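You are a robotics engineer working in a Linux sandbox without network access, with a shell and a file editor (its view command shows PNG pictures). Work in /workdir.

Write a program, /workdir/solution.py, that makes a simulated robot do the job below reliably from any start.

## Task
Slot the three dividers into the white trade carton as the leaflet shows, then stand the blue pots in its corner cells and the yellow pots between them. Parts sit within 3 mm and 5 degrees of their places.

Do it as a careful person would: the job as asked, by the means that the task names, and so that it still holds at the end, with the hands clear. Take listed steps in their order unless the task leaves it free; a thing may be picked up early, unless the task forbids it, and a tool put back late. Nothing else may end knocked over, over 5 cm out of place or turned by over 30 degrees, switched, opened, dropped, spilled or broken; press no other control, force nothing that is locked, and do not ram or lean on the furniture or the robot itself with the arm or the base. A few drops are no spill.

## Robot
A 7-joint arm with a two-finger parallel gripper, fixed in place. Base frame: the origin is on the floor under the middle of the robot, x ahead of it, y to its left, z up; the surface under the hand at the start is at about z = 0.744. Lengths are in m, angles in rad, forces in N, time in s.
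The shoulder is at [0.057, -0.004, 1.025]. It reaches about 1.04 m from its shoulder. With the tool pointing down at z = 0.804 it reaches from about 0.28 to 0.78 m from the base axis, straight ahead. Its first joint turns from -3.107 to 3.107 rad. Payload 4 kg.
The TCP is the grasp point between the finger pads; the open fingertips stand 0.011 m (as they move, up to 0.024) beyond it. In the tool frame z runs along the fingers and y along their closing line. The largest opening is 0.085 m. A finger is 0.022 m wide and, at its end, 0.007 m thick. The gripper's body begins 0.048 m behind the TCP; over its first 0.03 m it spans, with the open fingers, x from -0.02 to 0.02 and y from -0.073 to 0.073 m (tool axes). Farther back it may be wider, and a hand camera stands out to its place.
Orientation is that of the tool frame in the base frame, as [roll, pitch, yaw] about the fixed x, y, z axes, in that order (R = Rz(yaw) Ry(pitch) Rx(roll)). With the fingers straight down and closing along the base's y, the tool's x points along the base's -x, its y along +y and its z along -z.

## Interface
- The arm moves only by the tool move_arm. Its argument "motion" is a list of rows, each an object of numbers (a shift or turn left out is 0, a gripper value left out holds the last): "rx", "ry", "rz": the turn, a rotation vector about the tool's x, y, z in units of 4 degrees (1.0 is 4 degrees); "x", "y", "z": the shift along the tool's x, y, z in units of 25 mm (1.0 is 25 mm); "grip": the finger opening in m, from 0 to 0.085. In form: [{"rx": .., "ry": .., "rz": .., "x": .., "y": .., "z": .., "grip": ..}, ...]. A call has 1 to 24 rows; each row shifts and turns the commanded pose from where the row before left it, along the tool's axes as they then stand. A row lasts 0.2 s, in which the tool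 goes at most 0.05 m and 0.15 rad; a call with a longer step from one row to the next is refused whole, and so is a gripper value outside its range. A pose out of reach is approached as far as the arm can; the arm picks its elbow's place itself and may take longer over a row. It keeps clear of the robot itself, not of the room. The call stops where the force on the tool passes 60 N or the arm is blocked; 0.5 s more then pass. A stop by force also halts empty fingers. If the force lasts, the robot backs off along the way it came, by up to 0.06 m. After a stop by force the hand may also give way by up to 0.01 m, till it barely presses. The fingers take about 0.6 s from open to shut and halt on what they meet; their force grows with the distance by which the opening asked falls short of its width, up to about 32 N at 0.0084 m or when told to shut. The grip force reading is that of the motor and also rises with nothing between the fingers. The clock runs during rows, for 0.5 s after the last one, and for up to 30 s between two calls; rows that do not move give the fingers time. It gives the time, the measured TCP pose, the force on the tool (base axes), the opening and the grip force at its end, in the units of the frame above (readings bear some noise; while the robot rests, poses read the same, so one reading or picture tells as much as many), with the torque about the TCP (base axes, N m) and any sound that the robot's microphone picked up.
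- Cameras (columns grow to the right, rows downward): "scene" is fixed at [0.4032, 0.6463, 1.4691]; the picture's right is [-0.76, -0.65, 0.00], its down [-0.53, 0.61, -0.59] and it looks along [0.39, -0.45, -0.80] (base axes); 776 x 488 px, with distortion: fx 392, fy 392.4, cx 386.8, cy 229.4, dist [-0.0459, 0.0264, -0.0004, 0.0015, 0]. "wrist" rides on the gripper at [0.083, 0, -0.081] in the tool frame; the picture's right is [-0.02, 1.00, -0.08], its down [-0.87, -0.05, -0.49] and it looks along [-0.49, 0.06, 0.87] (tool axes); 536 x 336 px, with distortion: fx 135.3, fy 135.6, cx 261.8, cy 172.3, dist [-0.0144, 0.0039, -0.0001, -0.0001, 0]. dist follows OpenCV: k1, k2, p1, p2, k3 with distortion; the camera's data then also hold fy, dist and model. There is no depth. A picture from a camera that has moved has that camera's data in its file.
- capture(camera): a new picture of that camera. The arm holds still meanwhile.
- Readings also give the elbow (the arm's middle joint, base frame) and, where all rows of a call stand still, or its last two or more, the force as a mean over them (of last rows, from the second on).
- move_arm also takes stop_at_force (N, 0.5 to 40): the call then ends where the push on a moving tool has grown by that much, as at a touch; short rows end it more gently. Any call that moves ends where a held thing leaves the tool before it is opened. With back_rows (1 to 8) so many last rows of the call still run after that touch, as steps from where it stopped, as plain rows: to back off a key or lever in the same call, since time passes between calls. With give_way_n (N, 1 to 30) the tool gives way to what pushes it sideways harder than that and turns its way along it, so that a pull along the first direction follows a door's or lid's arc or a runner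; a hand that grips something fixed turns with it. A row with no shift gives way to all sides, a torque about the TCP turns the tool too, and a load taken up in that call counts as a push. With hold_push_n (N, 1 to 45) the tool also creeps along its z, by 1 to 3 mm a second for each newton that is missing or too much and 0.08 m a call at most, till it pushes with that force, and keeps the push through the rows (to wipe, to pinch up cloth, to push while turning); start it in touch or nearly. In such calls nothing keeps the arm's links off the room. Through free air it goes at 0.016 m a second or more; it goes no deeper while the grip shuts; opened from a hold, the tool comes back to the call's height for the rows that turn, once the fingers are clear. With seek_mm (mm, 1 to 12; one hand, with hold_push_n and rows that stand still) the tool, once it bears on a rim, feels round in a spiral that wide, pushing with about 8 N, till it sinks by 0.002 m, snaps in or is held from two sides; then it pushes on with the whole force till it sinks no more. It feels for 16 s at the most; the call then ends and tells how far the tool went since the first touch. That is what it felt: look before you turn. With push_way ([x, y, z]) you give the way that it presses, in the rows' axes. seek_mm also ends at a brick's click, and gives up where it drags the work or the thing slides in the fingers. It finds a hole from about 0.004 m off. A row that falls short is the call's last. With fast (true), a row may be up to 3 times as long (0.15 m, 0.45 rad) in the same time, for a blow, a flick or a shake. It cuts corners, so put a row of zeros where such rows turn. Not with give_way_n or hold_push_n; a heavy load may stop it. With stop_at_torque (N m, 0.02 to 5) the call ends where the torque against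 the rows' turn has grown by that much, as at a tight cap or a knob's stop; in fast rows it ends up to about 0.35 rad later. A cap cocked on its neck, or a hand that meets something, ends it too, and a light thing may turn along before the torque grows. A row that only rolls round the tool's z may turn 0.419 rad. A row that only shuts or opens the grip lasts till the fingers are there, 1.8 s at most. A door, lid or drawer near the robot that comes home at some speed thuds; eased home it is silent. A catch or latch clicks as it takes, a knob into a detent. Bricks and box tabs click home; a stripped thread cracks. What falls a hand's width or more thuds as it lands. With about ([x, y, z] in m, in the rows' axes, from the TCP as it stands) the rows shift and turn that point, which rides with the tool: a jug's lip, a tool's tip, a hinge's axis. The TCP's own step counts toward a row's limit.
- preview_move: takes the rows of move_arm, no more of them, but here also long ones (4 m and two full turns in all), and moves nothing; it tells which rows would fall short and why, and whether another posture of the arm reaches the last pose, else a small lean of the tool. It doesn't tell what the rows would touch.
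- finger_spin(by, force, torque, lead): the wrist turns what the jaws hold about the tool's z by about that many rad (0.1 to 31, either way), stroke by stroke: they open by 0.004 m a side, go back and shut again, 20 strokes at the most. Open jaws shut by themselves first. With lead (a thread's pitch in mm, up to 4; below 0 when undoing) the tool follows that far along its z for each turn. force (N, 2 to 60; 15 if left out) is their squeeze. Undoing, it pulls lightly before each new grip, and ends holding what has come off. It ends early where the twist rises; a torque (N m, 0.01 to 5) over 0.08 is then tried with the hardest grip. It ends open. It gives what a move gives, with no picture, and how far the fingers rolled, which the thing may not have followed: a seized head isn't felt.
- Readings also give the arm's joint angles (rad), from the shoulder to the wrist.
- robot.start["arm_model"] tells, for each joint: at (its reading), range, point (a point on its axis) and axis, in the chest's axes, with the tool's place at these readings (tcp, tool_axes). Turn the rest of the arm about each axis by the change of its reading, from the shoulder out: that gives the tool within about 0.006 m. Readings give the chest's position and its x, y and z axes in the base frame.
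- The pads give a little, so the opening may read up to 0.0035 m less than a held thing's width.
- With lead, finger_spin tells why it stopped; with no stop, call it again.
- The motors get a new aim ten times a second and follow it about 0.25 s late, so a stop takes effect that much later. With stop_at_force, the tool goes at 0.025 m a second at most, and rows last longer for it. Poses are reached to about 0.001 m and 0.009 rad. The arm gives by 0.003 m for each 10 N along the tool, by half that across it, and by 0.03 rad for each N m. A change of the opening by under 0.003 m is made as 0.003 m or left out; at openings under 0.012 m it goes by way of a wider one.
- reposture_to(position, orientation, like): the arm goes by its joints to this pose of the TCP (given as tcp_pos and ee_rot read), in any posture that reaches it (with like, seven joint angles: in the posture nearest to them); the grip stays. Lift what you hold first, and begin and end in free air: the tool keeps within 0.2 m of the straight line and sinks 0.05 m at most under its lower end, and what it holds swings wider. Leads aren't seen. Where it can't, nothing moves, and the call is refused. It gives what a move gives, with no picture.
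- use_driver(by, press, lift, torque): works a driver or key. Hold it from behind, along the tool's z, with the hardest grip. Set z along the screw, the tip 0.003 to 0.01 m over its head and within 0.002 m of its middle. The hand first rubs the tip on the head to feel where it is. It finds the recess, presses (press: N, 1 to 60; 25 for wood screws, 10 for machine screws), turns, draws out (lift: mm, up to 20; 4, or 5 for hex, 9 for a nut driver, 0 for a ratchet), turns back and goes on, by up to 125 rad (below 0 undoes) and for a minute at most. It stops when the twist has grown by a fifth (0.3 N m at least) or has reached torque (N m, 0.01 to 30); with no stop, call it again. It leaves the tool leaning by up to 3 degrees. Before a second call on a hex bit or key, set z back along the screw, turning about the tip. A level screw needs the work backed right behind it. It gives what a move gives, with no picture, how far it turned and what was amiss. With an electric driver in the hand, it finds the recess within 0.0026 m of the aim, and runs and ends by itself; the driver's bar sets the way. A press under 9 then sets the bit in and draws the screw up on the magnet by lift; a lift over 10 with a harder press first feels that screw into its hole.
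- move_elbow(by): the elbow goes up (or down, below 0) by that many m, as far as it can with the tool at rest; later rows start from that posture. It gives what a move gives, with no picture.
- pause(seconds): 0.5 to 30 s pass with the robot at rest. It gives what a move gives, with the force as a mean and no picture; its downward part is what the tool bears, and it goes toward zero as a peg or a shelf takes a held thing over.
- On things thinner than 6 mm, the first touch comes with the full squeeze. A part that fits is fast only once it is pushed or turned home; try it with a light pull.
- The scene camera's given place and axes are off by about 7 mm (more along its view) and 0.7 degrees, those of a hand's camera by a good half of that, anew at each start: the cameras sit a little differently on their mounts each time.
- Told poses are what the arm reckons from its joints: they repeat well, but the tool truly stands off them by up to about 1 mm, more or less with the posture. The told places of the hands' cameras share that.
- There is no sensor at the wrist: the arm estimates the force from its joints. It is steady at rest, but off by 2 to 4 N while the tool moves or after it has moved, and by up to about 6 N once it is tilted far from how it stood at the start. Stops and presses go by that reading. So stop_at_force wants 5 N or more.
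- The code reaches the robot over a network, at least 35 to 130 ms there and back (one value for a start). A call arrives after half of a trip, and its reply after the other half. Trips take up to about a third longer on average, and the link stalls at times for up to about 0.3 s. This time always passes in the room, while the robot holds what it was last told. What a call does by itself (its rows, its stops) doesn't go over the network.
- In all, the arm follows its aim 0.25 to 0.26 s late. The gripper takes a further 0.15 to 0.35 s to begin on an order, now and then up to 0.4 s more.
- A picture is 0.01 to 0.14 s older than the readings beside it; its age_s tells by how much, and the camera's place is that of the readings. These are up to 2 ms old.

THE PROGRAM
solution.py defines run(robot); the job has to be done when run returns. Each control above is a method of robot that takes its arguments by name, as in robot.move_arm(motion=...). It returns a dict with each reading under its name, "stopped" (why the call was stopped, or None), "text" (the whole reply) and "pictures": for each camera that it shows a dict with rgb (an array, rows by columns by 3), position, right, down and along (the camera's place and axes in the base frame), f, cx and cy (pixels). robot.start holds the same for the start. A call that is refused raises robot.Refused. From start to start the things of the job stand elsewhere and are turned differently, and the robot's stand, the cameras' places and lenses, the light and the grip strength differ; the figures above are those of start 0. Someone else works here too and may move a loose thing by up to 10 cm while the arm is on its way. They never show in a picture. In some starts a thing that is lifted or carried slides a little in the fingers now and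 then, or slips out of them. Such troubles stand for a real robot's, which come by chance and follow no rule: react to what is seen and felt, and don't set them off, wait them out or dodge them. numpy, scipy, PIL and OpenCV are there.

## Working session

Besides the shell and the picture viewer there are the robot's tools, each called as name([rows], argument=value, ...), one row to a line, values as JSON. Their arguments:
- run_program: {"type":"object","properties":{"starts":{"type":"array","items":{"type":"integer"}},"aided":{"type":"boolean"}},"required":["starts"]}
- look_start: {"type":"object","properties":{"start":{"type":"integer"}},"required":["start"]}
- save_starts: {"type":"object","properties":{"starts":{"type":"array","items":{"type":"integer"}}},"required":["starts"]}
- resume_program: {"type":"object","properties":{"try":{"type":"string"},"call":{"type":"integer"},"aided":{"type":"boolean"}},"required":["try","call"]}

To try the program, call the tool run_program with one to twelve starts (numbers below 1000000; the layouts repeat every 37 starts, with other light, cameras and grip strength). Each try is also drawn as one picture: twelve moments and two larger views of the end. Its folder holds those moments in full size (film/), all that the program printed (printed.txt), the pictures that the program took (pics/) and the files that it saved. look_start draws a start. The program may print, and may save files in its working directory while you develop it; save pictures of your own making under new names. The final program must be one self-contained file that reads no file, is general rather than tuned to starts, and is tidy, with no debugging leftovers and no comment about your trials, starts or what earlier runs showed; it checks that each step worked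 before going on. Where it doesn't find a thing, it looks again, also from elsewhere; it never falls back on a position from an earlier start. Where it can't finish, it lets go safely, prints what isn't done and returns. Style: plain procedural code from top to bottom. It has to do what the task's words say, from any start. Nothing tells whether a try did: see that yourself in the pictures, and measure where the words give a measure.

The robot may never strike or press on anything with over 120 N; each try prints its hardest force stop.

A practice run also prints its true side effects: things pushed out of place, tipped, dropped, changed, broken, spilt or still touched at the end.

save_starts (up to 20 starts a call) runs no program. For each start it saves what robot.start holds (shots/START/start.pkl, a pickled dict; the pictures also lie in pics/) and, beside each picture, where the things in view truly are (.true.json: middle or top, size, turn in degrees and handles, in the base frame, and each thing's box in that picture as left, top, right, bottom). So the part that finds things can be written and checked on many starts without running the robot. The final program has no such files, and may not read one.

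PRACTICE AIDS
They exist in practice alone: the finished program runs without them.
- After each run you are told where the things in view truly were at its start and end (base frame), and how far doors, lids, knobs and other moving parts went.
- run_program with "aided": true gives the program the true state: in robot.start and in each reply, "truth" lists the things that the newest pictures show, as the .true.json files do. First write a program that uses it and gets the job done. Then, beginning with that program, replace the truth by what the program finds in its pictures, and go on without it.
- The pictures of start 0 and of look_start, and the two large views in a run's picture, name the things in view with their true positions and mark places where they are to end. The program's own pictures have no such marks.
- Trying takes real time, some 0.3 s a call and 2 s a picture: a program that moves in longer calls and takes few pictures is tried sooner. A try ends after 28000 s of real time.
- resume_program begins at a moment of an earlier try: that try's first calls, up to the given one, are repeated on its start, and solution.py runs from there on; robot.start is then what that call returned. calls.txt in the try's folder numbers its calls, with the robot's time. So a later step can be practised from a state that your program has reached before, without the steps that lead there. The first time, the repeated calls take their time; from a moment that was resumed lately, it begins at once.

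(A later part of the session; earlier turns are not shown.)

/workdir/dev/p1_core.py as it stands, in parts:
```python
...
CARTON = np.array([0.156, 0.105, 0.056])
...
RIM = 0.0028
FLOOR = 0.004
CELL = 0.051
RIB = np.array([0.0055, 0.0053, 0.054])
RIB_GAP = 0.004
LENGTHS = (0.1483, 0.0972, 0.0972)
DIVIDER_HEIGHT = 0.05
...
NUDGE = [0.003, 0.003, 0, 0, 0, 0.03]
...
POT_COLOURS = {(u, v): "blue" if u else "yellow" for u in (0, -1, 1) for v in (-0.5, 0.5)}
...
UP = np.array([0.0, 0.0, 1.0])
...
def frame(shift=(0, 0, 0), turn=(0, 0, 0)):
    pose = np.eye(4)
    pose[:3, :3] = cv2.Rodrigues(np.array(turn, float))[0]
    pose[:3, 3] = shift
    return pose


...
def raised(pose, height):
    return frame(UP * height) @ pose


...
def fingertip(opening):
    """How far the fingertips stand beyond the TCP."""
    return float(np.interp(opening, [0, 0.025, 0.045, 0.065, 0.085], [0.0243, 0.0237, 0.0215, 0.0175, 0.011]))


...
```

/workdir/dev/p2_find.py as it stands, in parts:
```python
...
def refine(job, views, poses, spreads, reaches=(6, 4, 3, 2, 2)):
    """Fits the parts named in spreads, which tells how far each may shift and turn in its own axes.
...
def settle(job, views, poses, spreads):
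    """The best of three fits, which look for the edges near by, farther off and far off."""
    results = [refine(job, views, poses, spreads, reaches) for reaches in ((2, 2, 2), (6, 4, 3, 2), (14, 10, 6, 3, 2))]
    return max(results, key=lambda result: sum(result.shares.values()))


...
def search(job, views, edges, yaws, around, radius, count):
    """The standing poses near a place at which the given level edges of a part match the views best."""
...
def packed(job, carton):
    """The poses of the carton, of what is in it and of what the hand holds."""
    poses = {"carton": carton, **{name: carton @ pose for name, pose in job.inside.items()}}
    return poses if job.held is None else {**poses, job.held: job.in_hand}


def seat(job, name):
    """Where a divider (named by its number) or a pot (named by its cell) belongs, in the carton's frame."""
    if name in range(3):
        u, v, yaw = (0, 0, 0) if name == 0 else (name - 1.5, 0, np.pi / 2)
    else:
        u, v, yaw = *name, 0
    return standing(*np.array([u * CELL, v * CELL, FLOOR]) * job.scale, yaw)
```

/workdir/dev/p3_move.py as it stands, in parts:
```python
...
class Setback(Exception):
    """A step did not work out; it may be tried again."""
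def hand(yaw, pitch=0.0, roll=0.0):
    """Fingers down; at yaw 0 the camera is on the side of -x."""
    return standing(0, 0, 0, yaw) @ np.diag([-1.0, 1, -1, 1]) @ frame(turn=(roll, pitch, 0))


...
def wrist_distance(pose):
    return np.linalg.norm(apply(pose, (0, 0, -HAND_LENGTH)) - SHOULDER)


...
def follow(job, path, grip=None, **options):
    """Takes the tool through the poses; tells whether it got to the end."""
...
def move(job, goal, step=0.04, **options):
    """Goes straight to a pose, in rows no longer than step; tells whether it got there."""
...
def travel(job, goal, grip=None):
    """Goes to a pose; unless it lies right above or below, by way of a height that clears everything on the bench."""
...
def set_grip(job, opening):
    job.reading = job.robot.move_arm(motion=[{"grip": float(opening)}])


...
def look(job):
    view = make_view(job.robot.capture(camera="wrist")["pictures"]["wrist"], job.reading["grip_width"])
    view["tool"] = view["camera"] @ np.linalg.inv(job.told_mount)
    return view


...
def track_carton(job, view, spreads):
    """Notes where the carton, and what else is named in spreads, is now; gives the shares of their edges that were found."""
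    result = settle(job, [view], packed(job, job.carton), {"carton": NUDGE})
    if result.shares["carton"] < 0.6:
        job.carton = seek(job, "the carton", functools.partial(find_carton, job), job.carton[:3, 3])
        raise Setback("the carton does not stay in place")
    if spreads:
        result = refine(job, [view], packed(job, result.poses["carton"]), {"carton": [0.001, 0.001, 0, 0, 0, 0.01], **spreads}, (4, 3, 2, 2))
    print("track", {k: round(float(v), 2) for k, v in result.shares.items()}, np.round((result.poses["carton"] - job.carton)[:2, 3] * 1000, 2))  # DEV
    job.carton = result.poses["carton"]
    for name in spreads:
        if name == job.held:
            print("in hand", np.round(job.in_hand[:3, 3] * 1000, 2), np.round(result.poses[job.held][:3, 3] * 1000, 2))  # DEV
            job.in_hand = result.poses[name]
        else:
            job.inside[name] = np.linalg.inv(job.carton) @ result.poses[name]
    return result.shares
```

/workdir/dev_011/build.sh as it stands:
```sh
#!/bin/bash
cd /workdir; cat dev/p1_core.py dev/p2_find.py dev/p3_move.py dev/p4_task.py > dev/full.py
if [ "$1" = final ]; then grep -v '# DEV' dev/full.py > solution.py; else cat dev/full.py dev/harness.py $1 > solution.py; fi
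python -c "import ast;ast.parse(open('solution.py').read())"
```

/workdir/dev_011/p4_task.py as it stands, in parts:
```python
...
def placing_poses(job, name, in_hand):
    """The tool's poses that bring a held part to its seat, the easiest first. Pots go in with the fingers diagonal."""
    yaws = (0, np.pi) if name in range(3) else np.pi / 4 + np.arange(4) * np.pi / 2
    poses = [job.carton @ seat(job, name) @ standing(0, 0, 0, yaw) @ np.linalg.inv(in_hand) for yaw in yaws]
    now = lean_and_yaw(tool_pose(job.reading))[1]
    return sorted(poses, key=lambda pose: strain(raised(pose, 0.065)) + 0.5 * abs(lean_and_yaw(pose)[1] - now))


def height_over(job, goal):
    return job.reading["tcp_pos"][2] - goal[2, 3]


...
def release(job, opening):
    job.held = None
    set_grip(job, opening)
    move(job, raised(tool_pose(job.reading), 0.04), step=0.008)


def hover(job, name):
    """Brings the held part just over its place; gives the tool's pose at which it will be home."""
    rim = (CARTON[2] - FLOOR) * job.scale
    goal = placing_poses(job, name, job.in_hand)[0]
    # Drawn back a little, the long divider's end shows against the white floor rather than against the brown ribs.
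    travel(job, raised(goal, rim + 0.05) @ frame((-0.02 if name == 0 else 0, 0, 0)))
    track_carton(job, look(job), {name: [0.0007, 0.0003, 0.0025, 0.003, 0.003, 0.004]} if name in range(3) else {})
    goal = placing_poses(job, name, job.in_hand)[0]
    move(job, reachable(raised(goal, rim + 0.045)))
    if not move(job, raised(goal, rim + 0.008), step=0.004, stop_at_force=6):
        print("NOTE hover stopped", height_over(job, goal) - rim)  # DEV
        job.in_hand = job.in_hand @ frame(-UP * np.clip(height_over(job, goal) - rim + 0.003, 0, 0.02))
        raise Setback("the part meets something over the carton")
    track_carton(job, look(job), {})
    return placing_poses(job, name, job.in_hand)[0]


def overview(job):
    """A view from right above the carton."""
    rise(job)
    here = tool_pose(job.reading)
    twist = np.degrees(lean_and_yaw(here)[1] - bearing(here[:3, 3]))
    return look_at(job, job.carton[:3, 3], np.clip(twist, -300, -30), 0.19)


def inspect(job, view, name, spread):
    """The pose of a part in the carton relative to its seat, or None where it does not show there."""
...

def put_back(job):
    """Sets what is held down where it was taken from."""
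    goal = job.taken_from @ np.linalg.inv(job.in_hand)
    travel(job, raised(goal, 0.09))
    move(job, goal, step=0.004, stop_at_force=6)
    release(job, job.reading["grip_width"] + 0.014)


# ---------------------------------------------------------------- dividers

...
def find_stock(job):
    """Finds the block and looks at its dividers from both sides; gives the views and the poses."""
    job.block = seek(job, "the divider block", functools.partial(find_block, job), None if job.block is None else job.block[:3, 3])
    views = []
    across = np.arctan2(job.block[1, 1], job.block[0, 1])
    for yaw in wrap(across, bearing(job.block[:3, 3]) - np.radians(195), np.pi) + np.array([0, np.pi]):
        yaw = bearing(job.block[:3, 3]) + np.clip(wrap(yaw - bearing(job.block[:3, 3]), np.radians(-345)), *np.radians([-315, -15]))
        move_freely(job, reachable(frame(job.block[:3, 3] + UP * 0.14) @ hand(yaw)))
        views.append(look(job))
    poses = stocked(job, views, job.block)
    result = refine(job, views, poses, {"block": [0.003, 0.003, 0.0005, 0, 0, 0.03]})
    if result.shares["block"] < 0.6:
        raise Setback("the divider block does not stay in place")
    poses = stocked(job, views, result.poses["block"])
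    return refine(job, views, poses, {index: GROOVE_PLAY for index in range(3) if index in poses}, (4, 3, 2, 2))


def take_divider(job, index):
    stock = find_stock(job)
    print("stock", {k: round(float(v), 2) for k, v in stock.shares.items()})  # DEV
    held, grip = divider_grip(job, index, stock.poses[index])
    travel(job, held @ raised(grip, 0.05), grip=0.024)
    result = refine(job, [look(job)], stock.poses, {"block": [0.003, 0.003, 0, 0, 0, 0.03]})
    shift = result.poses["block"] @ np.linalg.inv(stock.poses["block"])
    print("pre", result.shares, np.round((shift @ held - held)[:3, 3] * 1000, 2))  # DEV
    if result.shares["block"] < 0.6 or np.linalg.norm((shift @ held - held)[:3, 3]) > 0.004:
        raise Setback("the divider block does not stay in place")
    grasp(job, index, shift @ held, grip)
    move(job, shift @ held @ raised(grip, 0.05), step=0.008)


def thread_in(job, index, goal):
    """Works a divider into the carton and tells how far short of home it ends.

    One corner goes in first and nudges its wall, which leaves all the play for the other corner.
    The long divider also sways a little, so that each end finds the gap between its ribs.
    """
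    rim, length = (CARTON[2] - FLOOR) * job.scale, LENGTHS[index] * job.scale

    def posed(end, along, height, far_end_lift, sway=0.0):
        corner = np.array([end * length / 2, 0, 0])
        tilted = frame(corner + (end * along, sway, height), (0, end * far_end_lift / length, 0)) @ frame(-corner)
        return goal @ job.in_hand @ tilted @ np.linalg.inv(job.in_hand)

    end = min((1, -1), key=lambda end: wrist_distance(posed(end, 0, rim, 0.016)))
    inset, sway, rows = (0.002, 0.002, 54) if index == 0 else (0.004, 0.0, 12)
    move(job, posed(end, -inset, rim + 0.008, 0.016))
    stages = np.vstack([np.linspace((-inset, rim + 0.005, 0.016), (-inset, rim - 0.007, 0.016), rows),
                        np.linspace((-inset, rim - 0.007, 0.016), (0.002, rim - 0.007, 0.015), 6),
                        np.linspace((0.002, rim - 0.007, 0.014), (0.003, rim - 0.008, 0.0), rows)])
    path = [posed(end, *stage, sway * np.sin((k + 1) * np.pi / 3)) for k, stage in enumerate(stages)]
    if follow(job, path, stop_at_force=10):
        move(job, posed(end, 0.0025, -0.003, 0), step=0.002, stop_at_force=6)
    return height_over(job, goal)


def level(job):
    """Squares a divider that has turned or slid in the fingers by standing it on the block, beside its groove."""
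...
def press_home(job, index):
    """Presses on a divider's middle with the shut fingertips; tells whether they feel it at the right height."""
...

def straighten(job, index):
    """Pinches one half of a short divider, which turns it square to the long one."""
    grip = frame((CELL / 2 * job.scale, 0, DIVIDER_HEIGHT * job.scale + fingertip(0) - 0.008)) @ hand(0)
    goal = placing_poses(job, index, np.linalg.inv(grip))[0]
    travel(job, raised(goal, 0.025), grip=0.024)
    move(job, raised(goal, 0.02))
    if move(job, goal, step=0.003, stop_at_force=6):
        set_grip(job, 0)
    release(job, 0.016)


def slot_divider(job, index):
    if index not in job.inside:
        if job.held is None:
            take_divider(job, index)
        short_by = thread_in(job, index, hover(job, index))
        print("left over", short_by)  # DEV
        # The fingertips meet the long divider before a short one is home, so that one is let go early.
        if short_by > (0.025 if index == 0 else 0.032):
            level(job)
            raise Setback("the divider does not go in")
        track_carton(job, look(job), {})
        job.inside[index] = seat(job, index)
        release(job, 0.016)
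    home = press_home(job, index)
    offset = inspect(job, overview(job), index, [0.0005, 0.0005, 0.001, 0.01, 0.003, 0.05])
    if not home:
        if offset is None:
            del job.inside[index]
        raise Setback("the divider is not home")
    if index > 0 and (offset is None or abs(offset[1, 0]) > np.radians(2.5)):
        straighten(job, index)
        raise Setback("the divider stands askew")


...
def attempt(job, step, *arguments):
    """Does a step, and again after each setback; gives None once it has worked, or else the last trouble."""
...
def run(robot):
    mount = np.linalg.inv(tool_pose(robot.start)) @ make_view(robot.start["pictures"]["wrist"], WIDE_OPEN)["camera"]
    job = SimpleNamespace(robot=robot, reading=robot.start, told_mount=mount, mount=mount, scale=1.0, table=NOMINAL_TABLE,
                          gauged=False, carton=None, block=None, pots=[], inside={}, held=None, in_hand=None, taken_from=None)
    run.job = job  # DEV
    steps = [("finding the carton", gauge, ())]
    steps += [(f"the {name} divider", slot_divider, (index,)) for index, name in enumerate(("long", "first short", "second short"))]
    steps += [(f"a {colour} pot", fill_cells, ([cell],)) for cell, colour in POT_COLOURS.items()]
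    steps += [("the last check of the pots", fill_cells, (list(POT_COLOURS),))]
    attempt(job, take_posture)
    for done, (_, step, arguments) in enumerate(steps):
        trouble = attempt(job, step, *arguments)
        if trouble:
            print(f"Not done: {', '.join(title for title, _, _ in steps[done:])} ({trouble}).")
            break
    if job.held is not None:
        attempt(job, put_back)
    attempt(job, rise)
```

```bash
cd /workdir; cat > dev/ed.py <<'E'
import re
def sub(f,a,b,n=1):
    f='/workdir/dev/'+{1:'p1_core.py',2:'p2_find.py',3:'p3_move.py',4:'p4_task.py'}.get(f,f)
    s=open(f).read(); assert s.count(a)>=1,(f,a); open(f,'w').write(s.replace(a,b) if n==0 else s.replace(a,b,n))
def func(f,name,text):
    f='/workdir/dev/'+{1:'p1_core.py',2:'p2_find.py',3:'p3_move.py',4:'p4_task.py'}.get(f,f)
    s=open(f).read(); m=re.search(r'^def %s\(.*?(?=\n\n\n|\n*\Z)'%name,s,re.S|re.M); assert m,name
    open(f,'w').write(s[:m.start()]+text.strip('\n')+s[m.end():] if text else s[:m.start()]+s[m.end():].lstrip('\n'))
E
cd dev; python - <<'E'
from ed import *
func(4,'thread_in','''
def sway_in(job, goal):
    """Lowers the long divider with a small to and fro, so that each end finds the gap between its ribs."""
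    along, across = (goal @ job.in_hand)[:3, :2].T
    path = [frame(UP * height + 0.002 * across * np.sin(k * np.pi / 3) + 0.0015 * along * np.sin(k * 0.45)) @ goal
            for k, height in enumerate(DEPTH * job.scale + np.linspace(0.006, -0.008, 94))]
    if follow(job, path + [raised(goal, DEPTH * job.scale - 0.008)] * 2, stop_at_force=10):
        move(job, raised(goal, -0.003), step=0.002, stop_at_force=6)


def tip_in(job, goal):
    """Lowers a short divider one corner first; that nudges its wall, which leaves all the play for the other corner."""
    rim, length = DEPTH * job.scale, LENGTHS[1] * job.scale

    def posed(end, along, height, far_end_lift):
        corner = np.array([end * length / 2, 0, 0])
        tilted = frame(corner + (end * along, 0, height), (0, end * far_end_lift / length, 0)) @ frame(-corner)
        return goal @ job.in_hand @ tilted @ np.linalg.inv(job.in_hand)

    end = min((1, -1), key=lambda end: wrist_distance(posed(end, 0, rim, 0.016)))
    move(job, posed(end, -0.004, rim + 0.008, 0.016))
    stages = np.vstack([np.linspace((-0.004, rim + 0.005, 0.016), (-0.004, rim - 0.007, 0.016), 12),
                        np.linspace((-0.004, rim - 0.007, 0.016), (0.002, rim - 0.007, 0.015), 6),
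                        np.linspace((0.002, rim - 0.007, 0.014), (0.003, rim - 0.008, 0.0), 12)])
    if follow(job, [posed(end, *stage) for stage in stages], stop_at_force=10):
        move(job, posed(end, 0.0025, -0.003, 0), step=0.002, stop_at_force=6)
''')
sub(1,'FLOOR = 0.004\nCELL','FLOOR = 0.004\nDEPTH = CARTON[2] - FLOOR\nCELL')
sub(4,'rim = (CARTON[2] - FLOOR) * job.scale','rim = DEPTH * job.scale')
sub(4,'''    if not move(job, raised(goal, rim + 0.008), step=0.004, stop_at_force=6):
        print("NOTE hover stopped", height_over(job, goal) - rim)  # DEV
        job.in_hand = job.in_hand @ frame(-UP * np.clip(height_over(job, goal) - rim + 0.003, 0, 0.02))
''','''    if not move(job, raised(goal, rim + 0.008), step=0.004, stop_at_force=9):
        print("NOTE hover stopped", height_over(job, goal) - rim)  # DEV
        if height_over(job, goal) < rim + 0.018:
            job.in_hand = job.in_hand @ frame(-UP * (height_over(job, goal) - rim + 0.002))
''')
sub(4,'''    result = refine(job, views, poses, {"block": [0.003, 0.003, 0.0005, 0, 0, 0.03]})
    if result.shares["block"] < 0.6:''','''    result = settle(job, views, poses, {"block": [0.003, 0.003, 0.0005, 0, 0, 0.03]})
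    if result.shares["block"] < 0.5:''')
sub(4,'refine(job, [look(job)], stock.poses, {"block": [0.003, 0.003, 0, 0, 0, 0.03]})','settle(job, [look(job)], stock.poses, {"block": NUDGE})')
func(4,'straighten','''
def square_divider(job, index):
    """Checks how a short divider stands; a pinch on one half turns it square to the long one."""
    offset = inspect(job, overview(job), index, SLOT_PLAY)
    job.inside[index] = seat(job, index)
    if offset is None or abs(offset[1, 0]) > np.radians(2.5):
        grip = frame((CELL / 2 * job.scale, 0, DIVIDER_HEIGHT * job.scale + fingertip(0) - 0.008)) @ hand(0)
        goal = placing_poses(job, index, np.linalg.inv(grip))[0]
        travel(job, raised(goal, 0.025), grip=0.024)
        move(job, raised(goal, 0.02))
        if move(job, goal, step=0.003, stop_at_force=6):
            set_grip(job, 0)
        release(job, 0.016)
        raise Setback("it seems to stand askew")
''')
func(4,'slot_divider','''
def slot_divider(job, index):
    if index not in job.inside:
        if job.held is None:
            take_divider(job, index)
        goal = hover(job, index)
        (sway_in if index == 0 else tip_in)(job, goal)
        print("left over", height_over(job, goal))  # DEV
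        # The fingertips meet the long divider before a short one is home, so that one is let go early.
        if height_over(job, goal) > (0.025 if index == 0 else 0.032):
            level(job)
            raise Setback("it does not go in")
        track_carton(job, look(job), {})
        job.inside[index] = seat(job, index)
        release(job, 0.016)
    if not press_home(job, index):
        if inspect(job, overview(job), index, SLOT_PLAY) is None:
            del job.inside[index]
        raise Setback("it is not home")
''')
sub(1,'NUDGE =','SLOT_PLAY = [0.0005, 0.0005, 0.001, 0.01, 0.003, 0.05]\nNUDGE =')
sub(3,'result = refine(job, [view], packed(job, result.poses["carton"]), {"carton": [0.001, 0.001, 0, 0, 0, 0.01], **spreads}, (4, 3, 2, 2))',
 'result = settle(job, [view], packed(job, result.poses["carton"]), {"carton": [0.001, 0.001, 0, 0, 0, 0.01], **spreads})')
sub(4,'''    steps = [("finding the carton", gauge, ())]
    steps += [(f"the {name} divider", slot_divider, (index,)) for index, name in enumerate(("long", "first short", "second short"))]
    steps += [(f"a {colour} pot", fill_cells, ([cell],)) for cell, colour in POT_COLOURS.items()]
''','''    steps = [("finding the carton", gauge, ())]
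    steps += [(f"the {name} divider", slot_divider, (index,)) for index, name in enumerate(("long", "first short", "second short"))]
    steps += [(f"squaring short divider {index}", square_divider, (index,)) for index in (1, 2)]
    steps += [(f"pot {number} ({POT_COLOURS[cell]})", fill_cells, ([cell],)) for number, cell in enumerate(POT_COLOURS, 1)]
''')
sub(4,'''    for done, (_, step, arguments) in enumerate(steps):
        trouble = attempt(job, step, *arguments)
        if trouble:
            print(f"Not done: {', '.join(title for title, _, _ in steps[done:])} ({trouble}).")
            break
    if job.held is not None:
        attempt(job, put_back)
''','''    for number, (title, step, arguments) in enumerate(steps, 1):
        trouble = attempt(job, step, *arguments)
        if trouble:
            print(f"Not done: {title}: {trouble}.")
            attempt(job, put_back)
            if step in (gauge, slot_divider):
                print(f"Not begun: {', '.join(title for title, _, _ in steps[number:])}.")
                break
''')
func(4,'put_back','''
def put_back(job):
    """Sets what is still held down where it was taken from."""
    if job.held is not None:
        goal = job.taken_from @ np.linalg.inv(job.in_hand)
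        travel(job, raised(goal, 0.09))
        move(job, goal, step=0.004, stop_at_force=6)
        release(job, job.reading["grip_width"] + 0.014)
''')
E
./build.sh
```

```text
(no output)
```

run_program(starts=[5,8,12,14,15,18,20,22,23,24,25,26], aided=true)

```text
start 5: the program ran to its end; ended at 493 s after 325 calls; force stops 0; side effects: none; picture: runs/012_start5/film.png
truly, at the start (base frame, m): white trade carton middle [0.629, 0.136, 0.767], turned -101.0 degrees; long divider middle [0.532, 0.27, 0.771], turned 97.0 degrees; short divider middle [0.492, 0.266, 0.771], turned 97.0 degrees; short divider middle [0.453, 0.261, 0.771], turned 97.0 degrees; blue tab pot middle [0.484, -0.056, 0.78], turned -93.0 degrees; blue tab pot middle [0.582, -0.112, 0.78], turned 64.0 degrees; blue tab pot middle [0.589, -0.187, 0.78], turned 74.0 degrees; blue tab pot middle [0.492, -0.138, 0.78], turned -105.0 degrees; yellow sleeve pot middle [0.552, -0.053, 0.78], turned 171.0 degrees; yellow sleeve pot middle [0.535, -0.207, 0.78], turned -114.0 degrees; divider block middle [0.492, 0.266, 0.748], turned -83.0 degrees; grey pot tray middle [0.542, -0.127, 0.745], turned -78.0 degrees; trade pack leaflet middle [0.836, -0.024, 0.871], turned -84.0 degrees
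truly, at the end (base frame, m): white trade carton middle [0.627, 0.146, 0.767], turned -101.0 degrees; long divider middle [0.627, 0.146, 0.768], turned 79.0 degrees; short divider middle [0.622, 0.12, 0.768], turned 169.0 degrees; short divider middle [0.632, 0.172, 0.768], turned 168.0 degrees; blue tab pot middle [0.643, 0.09, 0.78], turned -119.0 degrees; blue tab pot middle [0.591, 0.099, 0.78], turned 49.0 degrees; blue tab pot middle [0.611, 0.201, 0.78], turned 58.0 degrees; blue tab pot middle [0.662, 0.192, 0.78], turned -120.0 degrees; yellow sleeve pot middle [0.653, 0.141, 0.78], turned 165.0 degrees; yellow sleeve pot middle [0.601, 0.151, 0.78], turned -119.0 degrees; divider block middle [0.492, 0.266, 0.748], turned -83.0 degrees; trade pack leaflet middle [0.836, -0.024, 0.871], turned -84.0 degrees; grey pot tray middle [0.542, -0.127, 0.745], turned -78.0 degrees; new heater bar middle [0.608, 0.496, 0.76], turned -74.0 degrees; bag sealer leaflet middle [0.861, 0.443, 0.871], turned -97.0 degrees; spares board middle [0.599, 0.527, 0.747], turned -74.0 degrees

start 8: the program ran to its end; ended at 520 s after 342 calls; force stops 0; side effects: none; picture: runs/012_start8/film.png
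truly, at the start (base frame, m): white trade carton middle [0.513, 0.284, 0.761], turned -94.0 degrees; long divider middle [0.472, 0.496, 0.766], turned 104.0 degrees; short divider middle [0.434, 0.487, 0.766], turned 104.0 degrees; short divider middle [0.397, 0.478, 0.766], turned 104.0 degrees; blue tab pot middle [0.482, 0.036, 0.775], turned 100.0 degrees; blue tab pot middle [0.568, 0.001, 0.775], turned -44.0 degrees; blue tab pot middle [0.608, -0.067, 0.775], turned 104.0 degrees; blue tab pot middle [0.491, -0.041, 0.775], turned -180.0 degrees; yellow sleeve pot middle [0.546, 0.062, 0.775], turned 72.0 degrees; yellow sleeve pot middle [0.506, -0.095, 0.775], turned -37.0 degrees; divider block middle [0.434, 0.487, 0.742], turned -76.0 degrees; new heater bar middle [0.379, 0.623, 0.753], turned -71.0 degrees
truly, at the end (base frame, m): white trade carton middle [0.508, 0.288, 0.761], turned -94.0 degrees; long divider middle [0.509, 0.289, 0.762], turned 86.0 degrees; short divider middle [0.507, 0.263, 0.762], turned 176.0 degrees; short divider middle [0.511, 0.315, 0.762], turned 177.0 degrees; blue tab pot middle [0.48, 0.238, 0.774], turned 73.0 degrees; blue tab pot middle [0.537, 0.338, 0.774], turned -73.0 degrees; blue tab pot middle [0.487, 0.342, 0.774], turned 85.0 degrees; blue tab pot middle [0.529, 0.234, 0.774], turned 162.0 degrees; yellow sleeve pot middle [0.533, 0.286, 0.774], turned 43.0 degrees; yellow sleeve pot middle [0.481, 0.29, 0.774], turned -65.0 degrees; divider block middle [0.434, 0.487, 0.742], turned -76.0 degrees; trade pack leaflet middle [0.789, 0.162, 0.865], turned -80.0 degrees; grey pot tray middle [0.537, -0.017, 0.74], turned -74.0 degrees; new heater bar middle [0.379, 0.623, 0.753], turned -71.0 degrees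; bag sealer leaflet middle [0.698, 0.63, 0.865], turned -76.0 degrees; spares board middle [0.369, 0.651, 0.741], turned -71.0 degrees
truly, parts that move: bag sealer arm turns from 0 (shut) to 108 (open) degrees: 108 at the start, 108 to 108 on the way, 108 at the end

start 12: the program ran to its end; ended at 585 s after 376 calls; force stops 0; side effects: none; picture: runs/012_start12/film.png
truly, at the start (base frame, m): white trade carton middle [0.63, 0.055, 0.766], turned -138.0 degrees; long divider middle [0.654, 0.288, 0.77], turned 80.0 degrees; short divider middle [0.616, 0.295, 0.77], turned 80.0 degrees; short divider middle [0.577, 0.302, 0.77], turned 80.0 degrees; blue tab pot middle [0.42, -0.071, 0.779], turned -158.0 degrees; blue tab pot middle [0.485, -0.161, 0.779], turned 53.0 degrees; blue tab pot middle [0.47, -0.242, 0.779], turned 128.0 degrees; blue tab pot middle [0.397, -0.141, 0.779], turned -62.0 degrees; yellow sleeve pot middle [0.49, -0.099, 0.779], turned 64.0 degrees; yellow sleeve pot middle [0.39, -0.223, 0.779], turned -120.0 degrees; green knob middle [0.307, -0.357, 0.755], turned 77.0 degrees; grid bar middle [0.466, -0.484, 0.76], turned -71.0 degrees; grid bar middle [0.508, -0.47, 0.76], turned -71.0 degrees; grid bar middle [0.424, -0.498, 0.76], turned -71.0 degrees; grid bar middle [0.549, -0.456, 0.76], turned -71.0 degrees; bar rest middle [0.486, -0.477, 0.749], turned -71.0 degrees
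truly, at the end (base frame, m): white trade carton middle [0.632, 0.063, 0.766], turned -138.0 degrees; long divider middle [0.631, 0.062, 0.767], turned 42.0 degrees; short divider middle [0.612, 0.045, 0.767], turned 132.0 degrees; short divider middle [0.651, 0.08, 0.767], turned 131.0 degrees; blue tab pot middle [0.688, 0.079, 0.779], turned -122.0 degrees; blue tab pot middle [0.576, 0.047, 0.779], turned 10.0 degrees; blue tab pot middle [0.611, 0.009, 0.779], turned 96.0 degrees; blue tab pot middle [0.655, 0.118, 0.779], turned -104.0 degrees; yellow sleeve pot middle [0.65, 0.042, 0.779], turned 100.0 degrees; yellow sleeve pot middle [0.614, 0.082, 0.779], turned -152.0 degrees; divider block middle [0.616, 0.295, 0.747], turned -100.0 degrees; trade pack leaflet middle [0.811, -0.121, 0.87], turned -103.0 degrees; grey pot tray middle [0.441, -0.157, 0.744], turned -103.0 degrees; new heater bar middle [0.683, 0.431, 0.759], turned -103.0 degrees; bag sealer leaflet middle [0.929, 0.303, 0.87], turned -103.0 degrees; spares board middle [0.69, 0.462, 0.746], turned -103.0 degrees

start 14: the program ran to its end; ended at 499 s after 325 calls; force stops 0; side effects: none; picture: runs/012_start14/film.png
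truly, at the start (base frame, m): white trade carton middle [0.537, -0.024, 0.776], turned -101.0 degrees; long divider middle [0.675, 0.202, 0.781], turned 77.0 degrees; short divider middle [0.638, 0.21, 0.781], turned 77.0 degrees; short divider middle [0.601, 0.219, 0.781], turned 78.0 degrees; blue tab pot middle [0.475, -0.16, 0.79], turned 178.0 degrees; blue tab pot middle [0.517, -0.241, 0.79], turned -56.0 degrees; blue tab pot middle [0.504, -0.321, 0.79], turned -99.0 degrees; blue tab pot middle [0.458, -0.222, 0.79], turned 172.0 degrees; yellow sleeve pot middle [0.547, -0.174, 0.79], turned -19.0 degrees; yellow sleeve pot middle [0.425, -0.306, 0.79], turned 82.0 degrees; grey pot tray middle [0.488, -0.238, 0.755], turned -101.0 degrees; green knob middle [0.297, -0.451, 0.768], turned 79.0 degrees; trade pack leaflet middle [0.762, -0.17, 0.881], turned -101.0 degrees
truly, at the end (base frame, m): white trade carton middle [0.534, -0.014, 0.776], turned -101.0 degrees; long divider middle [0.534, -0.015, 0.777], turned 79.0 degrees; short divider middle [0.529, -0.04, 0.777], turned -9.0 degrees; short divider middle [0.539, 0.01, 0.777], turned -11.0 degrees; blue tab pot middle [0.568, 0.031, 0.79], turned 173.0 degrees; blue tab pot middle [0.5, -0.06, 0.79], turned -51.0 degrees; blue tab pot middle [0.549, -0.07, 0.79], turned -95.0 degrees; blue tab pot middle [0.518, 0.041, 0.79], turned 167.0 degrees; yellow sleeve pot middle [0.557, -0.02, 0.79], turned -34.0 degrees; yellow sleeve pot middle [0.509, -0.01, 0.79], turned 86.0 degrees; grey pot tray middle [0.488, -0.238, 0.755], turned -101.0 degrees; trade pack leaflet middle [0.762, -0.17, 0.881], turned -101.0 degrees; divider block middle [0.638, 0.21, 0.758], turned -103.0 degrees
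truly, parts that move: bag sealer arm turns from 0 (shut) to 108 (open) degrees: 108 at the start, 108 to 108 on the way, 108 at the end

start 15: the program ran to its end; ended at 499 s after 325 calls; force stops 0; side effects: none; picture: runs/012_start15/film.png
truly, at the start (base frame, m): white trade carton middle [0.629, 0.272, 0.762], turned -164.0 degrees; long divider middle [0.559, 0.45, 0.767], turned 91.0 degrees; short divider middle [0.52, 0.449, 0.767], turned 91.0 degrees; short divider middle [0.481, 0.448, 0.767], turned 91.0 degrees; blue tab pot middle [0.62, 0.065, 0.776], turned -178.0 degrees; blue tab pot middle [0.716, 0.006, 0.776], turned -86.0 degrees; blue tab pot middle [0.746, -0.064, 0.776], turned -47.0 degrees; blue tab pot middle [0.625, -0.012, 0.776], turned 27.0 degrees; yellow sleeve pot middle [0.686, 0.072, 0.776], turned -140.0 degrees; yellow sleeve pot middle [0.668, -0.086, 0.776], turned 89.0 degrees; divider block middle [0.52, 0.449, 0.743], turned -89.0 degrees
truly, at the end (base frame, m): white trade carton middle [0.632, 0.268, 0.762], turned -164.0 degrees; long divider middle [0.633, 0.268, 0.763], turned 16.0 degrees; short divider middle [0.608, 0.261, 0.763], turned 106.0 degrees; short divider middle [0.658, 0.275, 0.763], turned 105.0 degrees; blue tab pot middle [0.589, 0.229, 0.775], turned 173.0 degrees; blue tab pot middle [0.576, 0.279, 0.775], turned -96.0 degrees; blue tab pot middle [0.675, 0.307, 0.775], turned -46.0 degrees; blue tab pot middle [0.69, 0.257, 0.775], turned 27.0 degrees; yellow sleeve pot middle [0.64, 0.243, 0.775], turned -130.0 degrees; yellow sleeve pot middle [0.626, 0.292, 0.775], turned 89.0 degrees; divider block middle [0.52, 0.449, 0.743], turned -89.0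 degrees; trade pack leaflet middle [0.892, 0.151, 0.866], turned -78.0 degrees; grey pot tray middle [0.673, -0.005, 0.741], turned -70.0 degrees; bag sealer leaflet middle [0.809, 0.585, 0.866], turned -79.0 degrees; new heater bar middle [0.532, 0.599, 0.756], turned -79.0 degrees; spares board middle [0.526, 0.632, 0.743], turned -79.0 degrees

start 18: the program ran to its end; ended at 530 s after 366 calls; force stops 0; side effects: none; picture: runs/012_start18/film.png
truly, at the start (base frame, m): white trade carton middle [0.634, 0.184, 0.777], turned 177.0 degrees; long divider middle [0.561, 0.351, 0.782], turned 88.0 degrees; short divider middle [0.524, 0.352, 0.782], turned 88.0 degrees; short divider middle [0.486, 0.354, 0.782], turned 88.0 degrees; blue tab pot middle [0.625, 0.025, 0.79], turned 110.0 degrees; blue tab pot middle [0.714, -0.027, 0.79], turned -113.0 degrees; blue tab pot middle [0.729, -0.125, 0.79], turned -51.0 degrees; blue tab pot middle [0.622, -0.053, 0.79], turned -129.0 degrees; yellow sleeve pot middle [0.692, 0.032, 0.79], turned 147.0 degrees; yellow sleeve pot middle [0.643, -0.138, 0.79], turned -134.0 degrees; divider block middle [0.524, 0.352, 0.759], turned -92.0 degrees; grey pot tray middle [0.675, -0.048, 0.757], turned -78.0 degrees
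truly, at the end (base frame, m): white trade carton middle [0.634, 0.179, 0.777], turned 177.0 degrees; long divider middle [0.635, 0.18, 0.778], turned 177.0 degrees; short divider middle [0.659, 0.179, 0.778], turned 88.0 degrees; short divider middle [0.61, 0.181, 0.778], turned 87.0 degrees; blue tab pot middle [0.684, 0.203, 0.79], turned 82.0 degrees; blue tab pot middle [0.584, 0.206, 0.79], turned -131.0 degrees; blue tab pot middle [0.583, 0.157, 0.79], turned -59.0 degrees; blue tab pot middle [0.682, 0.152, 0.79], turned -147.0 degrees; yellow sleeve pot middle [0.634, 0.206, 0.79], turned 140.0 degrees; yellow sleeve pot middle [0.632, 0.155, 0.79], turned -142.0 degrees; divider block middle [0.524, 0.352, 0.759], turned -92.0 degrees; grey pot tray middle [0.675, -0.048, 0.757], turned -78.0 degrees; trade pack leaflet middle [0.904, 0.09, 0.882], turned -83.0 degrees; spares board middle [0.624, 0.558, 0.758], turned -81.0 degrees

start 20: the program did not end by itself; ended at 53 s after 31 calls; force stops 0; side effects: none; picture: runs/012_start20/film.png
truly, at the start (base frame, m): white trade carton middle [0.557, 0.234, 0.759], turned -96.0 degrees; long divider middle [0.393, 0.375, 0.764], turned 116.0 degrees; short divider middle [0.358, 0.358, 0.764], turned 116.0 degrees; short divider middle [0.324, 0.341, 0.764], turned 116.0 degrees; blue tab pot middle [0.446, 0.044, 0.773], turned -13.0 degrees; blue tab pot middle [0.525, -0.012, 0.773], turned -40.0 degrees; blue tab pot middle [0.534, -0.101, 0.773], turned 42.0 degrees; blue tab pot middle [0.43, -0.028, 0.773], turned -81.0 degrees; yellow sleeve pot middle [0.502, 0.058, 0.773], turned -33.0 degrees; yellow sleeve pot middle [0.457, -0.112, 0.773], turned 151.0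 degrees; grey pot tray middle [0.48, -0.025, 0.738], turned -82.0 degrees; green knob middle [0.432, -0.304, 0.749], turned 108.0 degrees; grid bar middle [0.707, -0.279, 0.755], turned -36.0 degrees; grid bar middle [0.682, -0.314, 0.755], turned -36.0 degrees; grid bar middle [0.654, -0.352, 0.755], turned -36.0 degrees; bar rest middle [0.668, -0.333, 0.743], turned -36.0 degrees
truly, at the end (base frame, m): white trade carton middle [0.557, 0.234, 0.759], turned -96.0 degrees; long divider middle [0.393, 0.375, 0.764], turned 116.0 degrees; short divider middle [0.358, 0.358, 0.764], turned 116.0 degrees; short divider middle [0.324, 0.341, 0.764], turned 116.0 degrees; blue tab pot middle [0.446, 0.044, 0.773], turned -13.0 degrees; blue tab pot middle [0.525, -0.012, 0.773], turned -40.0 degrees; blue tab pot middle [0.534, -0.101, 0.773], turned 42.0 degrees; blue tab pot middle [0.43, -0.028, 0.773], turned -81.0 degrees; yellow sleeve pot middle [0.502, 0.058, 0.773], turned -33.0 degrees; yellow sleeve pot middle [0.457, -0.112, 0.773], turned 151.0 degrees; divider block middle [0.358, 0.358, 0.741], turned -64.0 degrees; trade pack leaflet middle [0.797, 0.175, 0.864], turned -75.0 degrees; bag sealer leaflet middle [0.68, 0.623, 0.864], turned -73.0 degrees; grey pot tray middle [0.48, -0.025, 0.738], turned -82.0 degrees
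[4] pic 0 attempt/gauge/seek/survey t=18
[6] pic 1 attempt/gauge/seek/survey t=20
[8] pic 2 attempt/gauge/seek/survey t=22
  carton? [0.55 0.23] {'carton': np.float64(0.8172527916113705), 'gripper': np.float64(0.8367346938775511)} 0.9969776445980717
  carton? [ 0.468 -0.356] {'carton': np.float64(0.503654791146638), 'gripper': np.float64(0.8367346938775511)} 0.9958709704329691
  carton? [0.408 0.61 ] {'carton': np.float64(0.3848195621834389), 'gripper': np.float64(0.8408163265306122)} 1.0318755883885655
  carton? [ 0.454 -0.318] {'carton': np.float64(0.3735589815714704), 'gripper': np.float64(0.8530612244897959)} 0.9935326056974007
  carton? [0.442 0.616] {'carton': np.float64(0.3947134723558894), 'gripper': np.float64(0.8367346938775511)} 1.0175218418398468
[10] pic 3 attempt/gauge/seek/look_at t=27
[12] pic 4 attempt/gauge/seek/look_at t=31
  carton? [0.556 0.237] {'carton': np.float64(0.9346763554920244), 'gripper': np.float64(0.8303030303030303)} 0.9893482651727769
  carton? [0.396 0.337] {'carton': np.float64(0.23381664220548345), 'gripper': np.float64(0.8181818181818182)} 0.9787396558543265
  carton? [0.71  0.317] {'carton': np.float64(0.3076483653460457), 'gripper': np.float64(0.8242424242424242)} 0.9704029170316544
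  carton? [0.558 0.267] {'carton': np.float64(0.44686708312138357), 'gripper': np.float64(0.8303030303030303)} 0.9842499583250944
  carton? [0.478 0.077] {'carton': np.float64(0.2594987137910172), 'gripper': np.float64(0.8121212121212121)} 1.0223261074849783
[14] pic 5 attempt/gauge/look_at t=34
[16] pic 6 attempt/gauge/look_at t=36
[18] pic 7 attempt/gauge/look_at t=38
[20] pic 8 attempt/gauge/look_at t=41
[22] pic 9 attempt/gauge/look_at t=43
[24] pic 10 attempt/gauge/look_at t=45
gauge {'carton': np.float64(0.9237986607262937), 'gripper': np.float64(0.8494845360824742)} 0.9986640425002246 [0.55709306 0.23366981 0.73122106]
[27] pic 11 attempt/slot_divider/take_divider/find_stock/seek/survey t=49
[29] pic 12 attempt/slot_divider/take_divider/find_stock/seek/survey t=51
[31] pic 13 attempt/slot_divider/take_divider/find_stock/seek/survey t=53

start 22: the program ran to its end; ended at 500 s after 326 calls; force stops 0; side effects: none; picture: runs/012_start22/film.png
truly, at the start (base frame, m): white trade carton middle [0.587, 0.054, 0.765], turned -97.0 degrees; long divider middle [0.568, 0.248, 0.77], turned 104.0 degrees; short divider middle [0.531, 0.239, 0.77], turned 104.0 degrees; short divider middle [0.494, 0.229, 0.77], turned 104.0 degrees; blue tab pot middle [0.502, -0.11, 0.779], turned 146.0 degrees; blue tab pot middle [0.549, -0.223, 0.779], turned 146.0 degrees; blue tab pot middle [0.522, -0.284, 0.779], turned -143.0 degrees; blue tab pot middle [0.473, -0.164, 0.779], turned -128.0 degrees; yellow sleeve pot middle [0.581, -0.147, 0.779], turned -129.0 degrees; yellow sleeve pot middle [0.433, -0.231, 0.779], turned -125.0 degrees; grey pot tray middle [0.51, -0.192, 0.745], turned -117.0 degrees; divider block middle [0.531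, 0.239, 0.747], turned -76.0 degrees; trade pack leaflet middle [0.815, -0.13, 0.87], turned -90.0 degrees
truly, at the end (base frame, m): white trade carton middle [0.581, 0.052, 0.765], turned -97.0 degrees; long divider middle [0.581, 0.052, 0.766], turned 83.0 degrees; short divider middle [0.578, 0.027, 0.766], turned -5.0 degrees; short divider middle [0.584, 0.077, 0.766], turned 172.0 degrees; blue tab pot middle [0.551, 0.005, 0.779], turned 135.0 degrees; blue tab pot middle [0.613, 0.1, 0.779], turned 144.0 degrees; blue tab pot middle [0.562, 0.106, 0.779], turned -135.0 degrees; blue tab pot middle [0.6, -0.001, 0.779], turned -130.0 degrees; yellow sleeve pot middle [0.606, 0.05, 0.779], turned -140.0 degrees; yellow sleeve pot middle [0.556, 0.055, 0.779], turned -117.0 degrees; divider block middle [0.53, 0.238, 0.747], turned -76.0 degrees; grey pot tray middle [0.51, -0.192, 0.745], turned -117.0 degrees; trade pack leaflet middle [0.815, -0.13, 0.87], turned -90.0 degrees; new heater bar middle [0.586, 0.395, 0.759], turned -105.0 degrees; spares board middle [0.594, 0.424, 0.747], turned -105.0 degrees
truly, parts that move: bag sealer arm turns from 0 (shut) to 108 (open) degrees: 108 at the start, 108 to 108 on the way, 108 at the end

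start 23: the program ran to its end; ended at 915 s after 633 calls; force stops 0; side effects: none; picture: runs/012_start23/film.png
truly, at the start (base frame, m): white trade carton middle [0.615, 0.229, 0.764], turned -79.0 degrees; long divider middle [0.515, 0.472, 0.768], turned 86.0 degrees; short divider middle [0.478, 0.475, 0.768], turned 86.0 degrees; short divider middle [0.441, 0.478, 0.768], turned 86.0 degrees; blue tab pot middle [0.621, 0.071, 0.777], turned 119.0 degrees; blue tab pot middle [0.696, 0.001, 0.777], turned 165.0 degrees; blue tab pot middle [0.702, -0.065, 0.777], turned 44.0 degrees; blue tab pot middle [0.623, -0.013, 0.777], turned 12.0 degrees; yellow sleeve pot middle [0.68, 0.075, 0.777], turned -50.0 degrees; yellow sleeve pot middle [0.62, -0.079, 0.777], turned -65.0 degrees; green knob middle [0.434, -0.228, 0.756], turned 97.0 degrees; yellow clamp strip middle [0.485, -0.338, 0.76], turned -173.0 degrees; comb board middle [0.445, -0.317, 0.746], turned -83.0 degrees; black comb middle [0.41, -0.346, 0.755], turned -173.0 degrees; grid bar middle [0.578, -0.362, 0.759], turned -90.0 degrees; grid bar middle [0.62, -0.362, 0.759], turned -90.0 degrees
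truly, at the end (base frame, m): white trade carton middle [0.609, 0.236, 0.764], turned -78.0 degrees; long divider middle [0.609, 0.235, 0.765], turned 102.0 degrees; short divider middle [0.614, 0.211, 0.765], turned 11.0 degrees; short divider middle [0.604, 0.259, 0.765], turned 11.0 degrees; blue tab pot middle [0.594, 0.182, 0.777], turned 106.0 degrees; blue tab pot middle [0.624, 0.29, 0.777], turned 152.0 degrees; blue tab pot middle [0.684, -0.251, 0.757], turned -96.0 degrees; blue tab pot middle [0.645, 0.193, 0.777], turned 9.0 degrees; yellow sleeve pot middle [0.633, 0.24, 0.777], turned -33.0 degrees; yellow sleeve pot middle [0.586, 0.231, 0.777], turned -68.0 degrees; divider block middle [0.478, 0.475, 0.746], turned -94.0 degrees; new heater bar middle [0.555, 0.616, 0.759], turned -92.0 degrees

start 24: the program ran to its end; ended at 591 s after 392 calls; force stops 0; side effects: none; picture: runs/012_start24/film.png
truly, at the start (base frame, m): white trade carton middle [0.639, 0.181, 0.767], turned 110.0 degrees; long divider middle [0.632, 0.4, 0.772], turned 69.0 degrees; short divider middle [0.597, 0.414, 0.772], turned 69.0 degrees; short divider middle [0.562, 0.427, 0.772], turned 69.0 degrees; blue tab pot middle [0.515, -0.038, 0.781], turned 70.0 degrees; blue tab pot middle [0.612, -0.086, 0.781], turned -3.0 degrees; blue tab pot middle [0.636, -0.136, 0.781], turned -33.0 degrees; blue tab pot middle [0.539, -0.104, 0.781], turned 100.0 degrees; yellow sleeve pot middle [0.57, -0.002, 0.781], turned -138.0 degrees; yellow sleeve pot middle [0.562, -0.161, 0.781], turned 20.0 degrees; green knob middle [0.486, -0.309, 0.759], turned 95.0 degrees; yellow clamp strip middle [0.537, -0.416, 0.762], turned -175.0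 degrees; comb board middle [0.494, -0.395, 0.748], turned -85.0 degrees; black comb middle [0.455, -0.423, 0.757], turned -175.0 degrees; grid bar middle [0.615, -0.405, 0.763], turned -85.0 degrees; grid bar middle [0.659, -0.401, 0.763], turned -85.0 degrees
truly, at the end (base frame, m): white trade carton middle [0.635, 0.175, 0.767], turned 111.0 degrees; long divider middle [0.635, 0.176, 0.768], turned 111.0 degrees; short divider middle [0.644, 0.153, 0.768], turned 20.0 degrees; short divider middle [0.627, 0.199, 0.768], turned 20.0 degrees; blue tab pot middle [0.63, 0.119, 0.78], turned 77.0 degrees; blue tab pot middle [0.595, 0.214, 0.78], turned 8.0 degrees; blue tab pot middle [0.641, 0.231, 0.78], turned -47.0 degrees; blue tab pot middle [0.676, 0.137, 0.78], turned 122.0 degrees; yellow sleeve pot middle [0.658, 0.185, 0.78], turned -143.0 degrees; yellow sleeve pot middle [0.613, 0.168, 0.78], turned 15.0 degrees; trade pack leaflet middle [0.872, 0.069, 0.873], turned -88.0 degrees; grey pot tray middle [0.573, -0.086, 0.747], turned -72.0 degrees; divider block middle [0.597, 0.414, 0.749], turned -111.0 degrees
truly, parts that move: bag sealer arm turns from 0 (shut) to 108 (open) degrees: 108 at the start, 108 to 108 on the way, 108 at the end

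start 25: the program ran to its end; ended at 548 s after 350 calls; force stops 0; side effects: none; picture: runs/012_start25/film.png
truly, at the start (base frame, m): white trade carton middle [0.599, -0.035, 0.769], turned -88.0 degrees; long divider middle [0.62, 0.167, 0.773], turned 47.0 degrees; short divider middle [0.592, 0.193, 0.773], turned 47.0 degrees; short divider middle [0.564, 0.218, 0.773], turned 47.0 degrees; blue tab pot middle [0.537, -0.167, 0.782], turned 177.0 degrees; blue tab pot middle [0.621, -0.231, 0.782], turned -127.0 degrees; blue tab pot middle [0.63, -0.3, 0.782], turned 109.0 degrees; blue tab pot middle [0.553, -0.247, 0.782], turned -47.0 degrees; yellow sleeve pot middle [0.616, -0.172, 0.782], turned 82.0 degrees; yellow sleeve pot middle [0.54, -0.311, 0.782], turned 28.0 degrees; grey pot tray middle [0.589, -0.24, 0.748], turned -92.0 degrees; trade pack leaflet middle [0.799, -0.159, 0.874], turned -92.0 degrees; green knob middle [0.333, -0.419, 0.76], turned 84.0 degrees
truly, at the end (base frame, m): white trade carton middle [0.596, -0.028, 0.768], turned -89.0 degrees; long divider middle [0.596, -0.027, 0.769], turned 91.0 degrees; short divider middle [0.596, -0.052, 0.769], turned 1.0 degrees; short divider middle [0.595, -0.002, 0.769], turned 1.0 degrees; blue tab pot middle [0.623, -0.078, 0.782], turned 173.0 degrees; blue tab pot middle [0.621, 0.024, 0.782], turned -121.0 degrees; blue tab pot middle [0.57, 0.022, 0.782], turned 119.0 degrees; blue tab pot middle [0.572, -0.079, 0.782], turned -40.0 degrees; yellow sleeve pot middle [0.571, -0.029, 0.782], turned 48.0 degrees; yellow sleeve pot middle [0.621, -0.027, 0.782], turned 44.0 degrees; grey pot tray middle [0.589, -0.24, 0.748], turned -92.0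 degrees; trade pack leaflet middle [0.799, -0.159, 0.874], turned -92.0 degrees; divider block middle [0.591, 0.193, 0.75], turned -133.0 degrees
truly, parts that move: bag sealer arm turns from 0 (shut) to 108 (open) degrees: 108 at the start, 108 to 108 on the way, 108 at the end

start 26: the program ran to its end; ended at 526 s after 342 calls; force stops 0; side effects: none; picture: runs/012_start26/film.png
truly, at the start (base frame, m): white trade carton middle [0.647, 0.29, 0.766], turned -176.0 degrees; long divider middle [0.542, 0.458, 0.77], turned 98.0 degrees; short divider middle [0.504, 0.453, 0.77], turned 98.0 degrees; short divider middle [0.465, 0.447, 0.77], turned 98.0 degrees; blue tab pot middle [0.585, 0.052, 0.779], turned 80.0 degrees; blue tab pot middle [0.687, 0.02, 0.779], turned 54.0 degrees; blue tab pot middle [0.717, -0.049, 0.779], turned 114.0 degrees; blue tab pot middle [0.611, -0.008, 0.779], turned -136.0 degrees; yellow sleeve pot middle [0.665, 0.084, 0.779], turned -133.0 degrees; yellow sleeve pot middle [0.663, -0.08, 0.779], turned 80.0 degrees; green knob middle [0.495, -0.208, 0.756], turned 105.0 degrees; yellow clamp strip middle [0.564, -0.304, 0.759], turned -165.0 degrees; black comb middle [0.485, -0.326, 0.755], turned -165.0 degrees; comb board middle [0.518, -0.291, 0.746], turned -75.0 degrees; grid bar middle [0.669, -0.279, 0.759], turned -89.0 degrees; grid bar middle [0.709, -0.278, 0.759], turned -89.0 degrees
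truly, at the end (base frame, m): white trade carton middle [0.652, 0.286, 0.766], turned -175.0 degrees; long divider middle [0.653, 0.286, 0.766], turned -175.0 degrees; short divider middle [0.627, 0.284, 0.767], turned 96.0 degrees; short divider middle [0.678, 0.288, 0.766], turned 94.0 degrees; blue tab pot middle [0.599, 0.308, 0.779], turned 60.0 degrees; blue tab pot middle [0.701, 0.316, 0.779], turned 122.0 degrees; blue tab pot middle [0.705, 0.265, 0.779], turned 102.0 degrees; blue tab pot middle [0.602, 0.256, 0.779], turned -156.0 degrees; yellow sleeve pot middle [0.654, 0.26, 0.779], turned -153.0 degrees; yellow sleeve pot middle [0.649, 0.312, 0.779], turned 69.0 degrees; trade pack leaflet middle [0.905, 0.205, 0.87], turned -78.0 degrees; grey pot tray middle [0.659, 0.006, 0.745], turned -66.0 degrees; divider block middle [0.504, 0.453, 0.747], turned -82.0 degrees; bag sealer leaflet middle [0.822, 0.636, 0.87], turned -79.0 degrees
```

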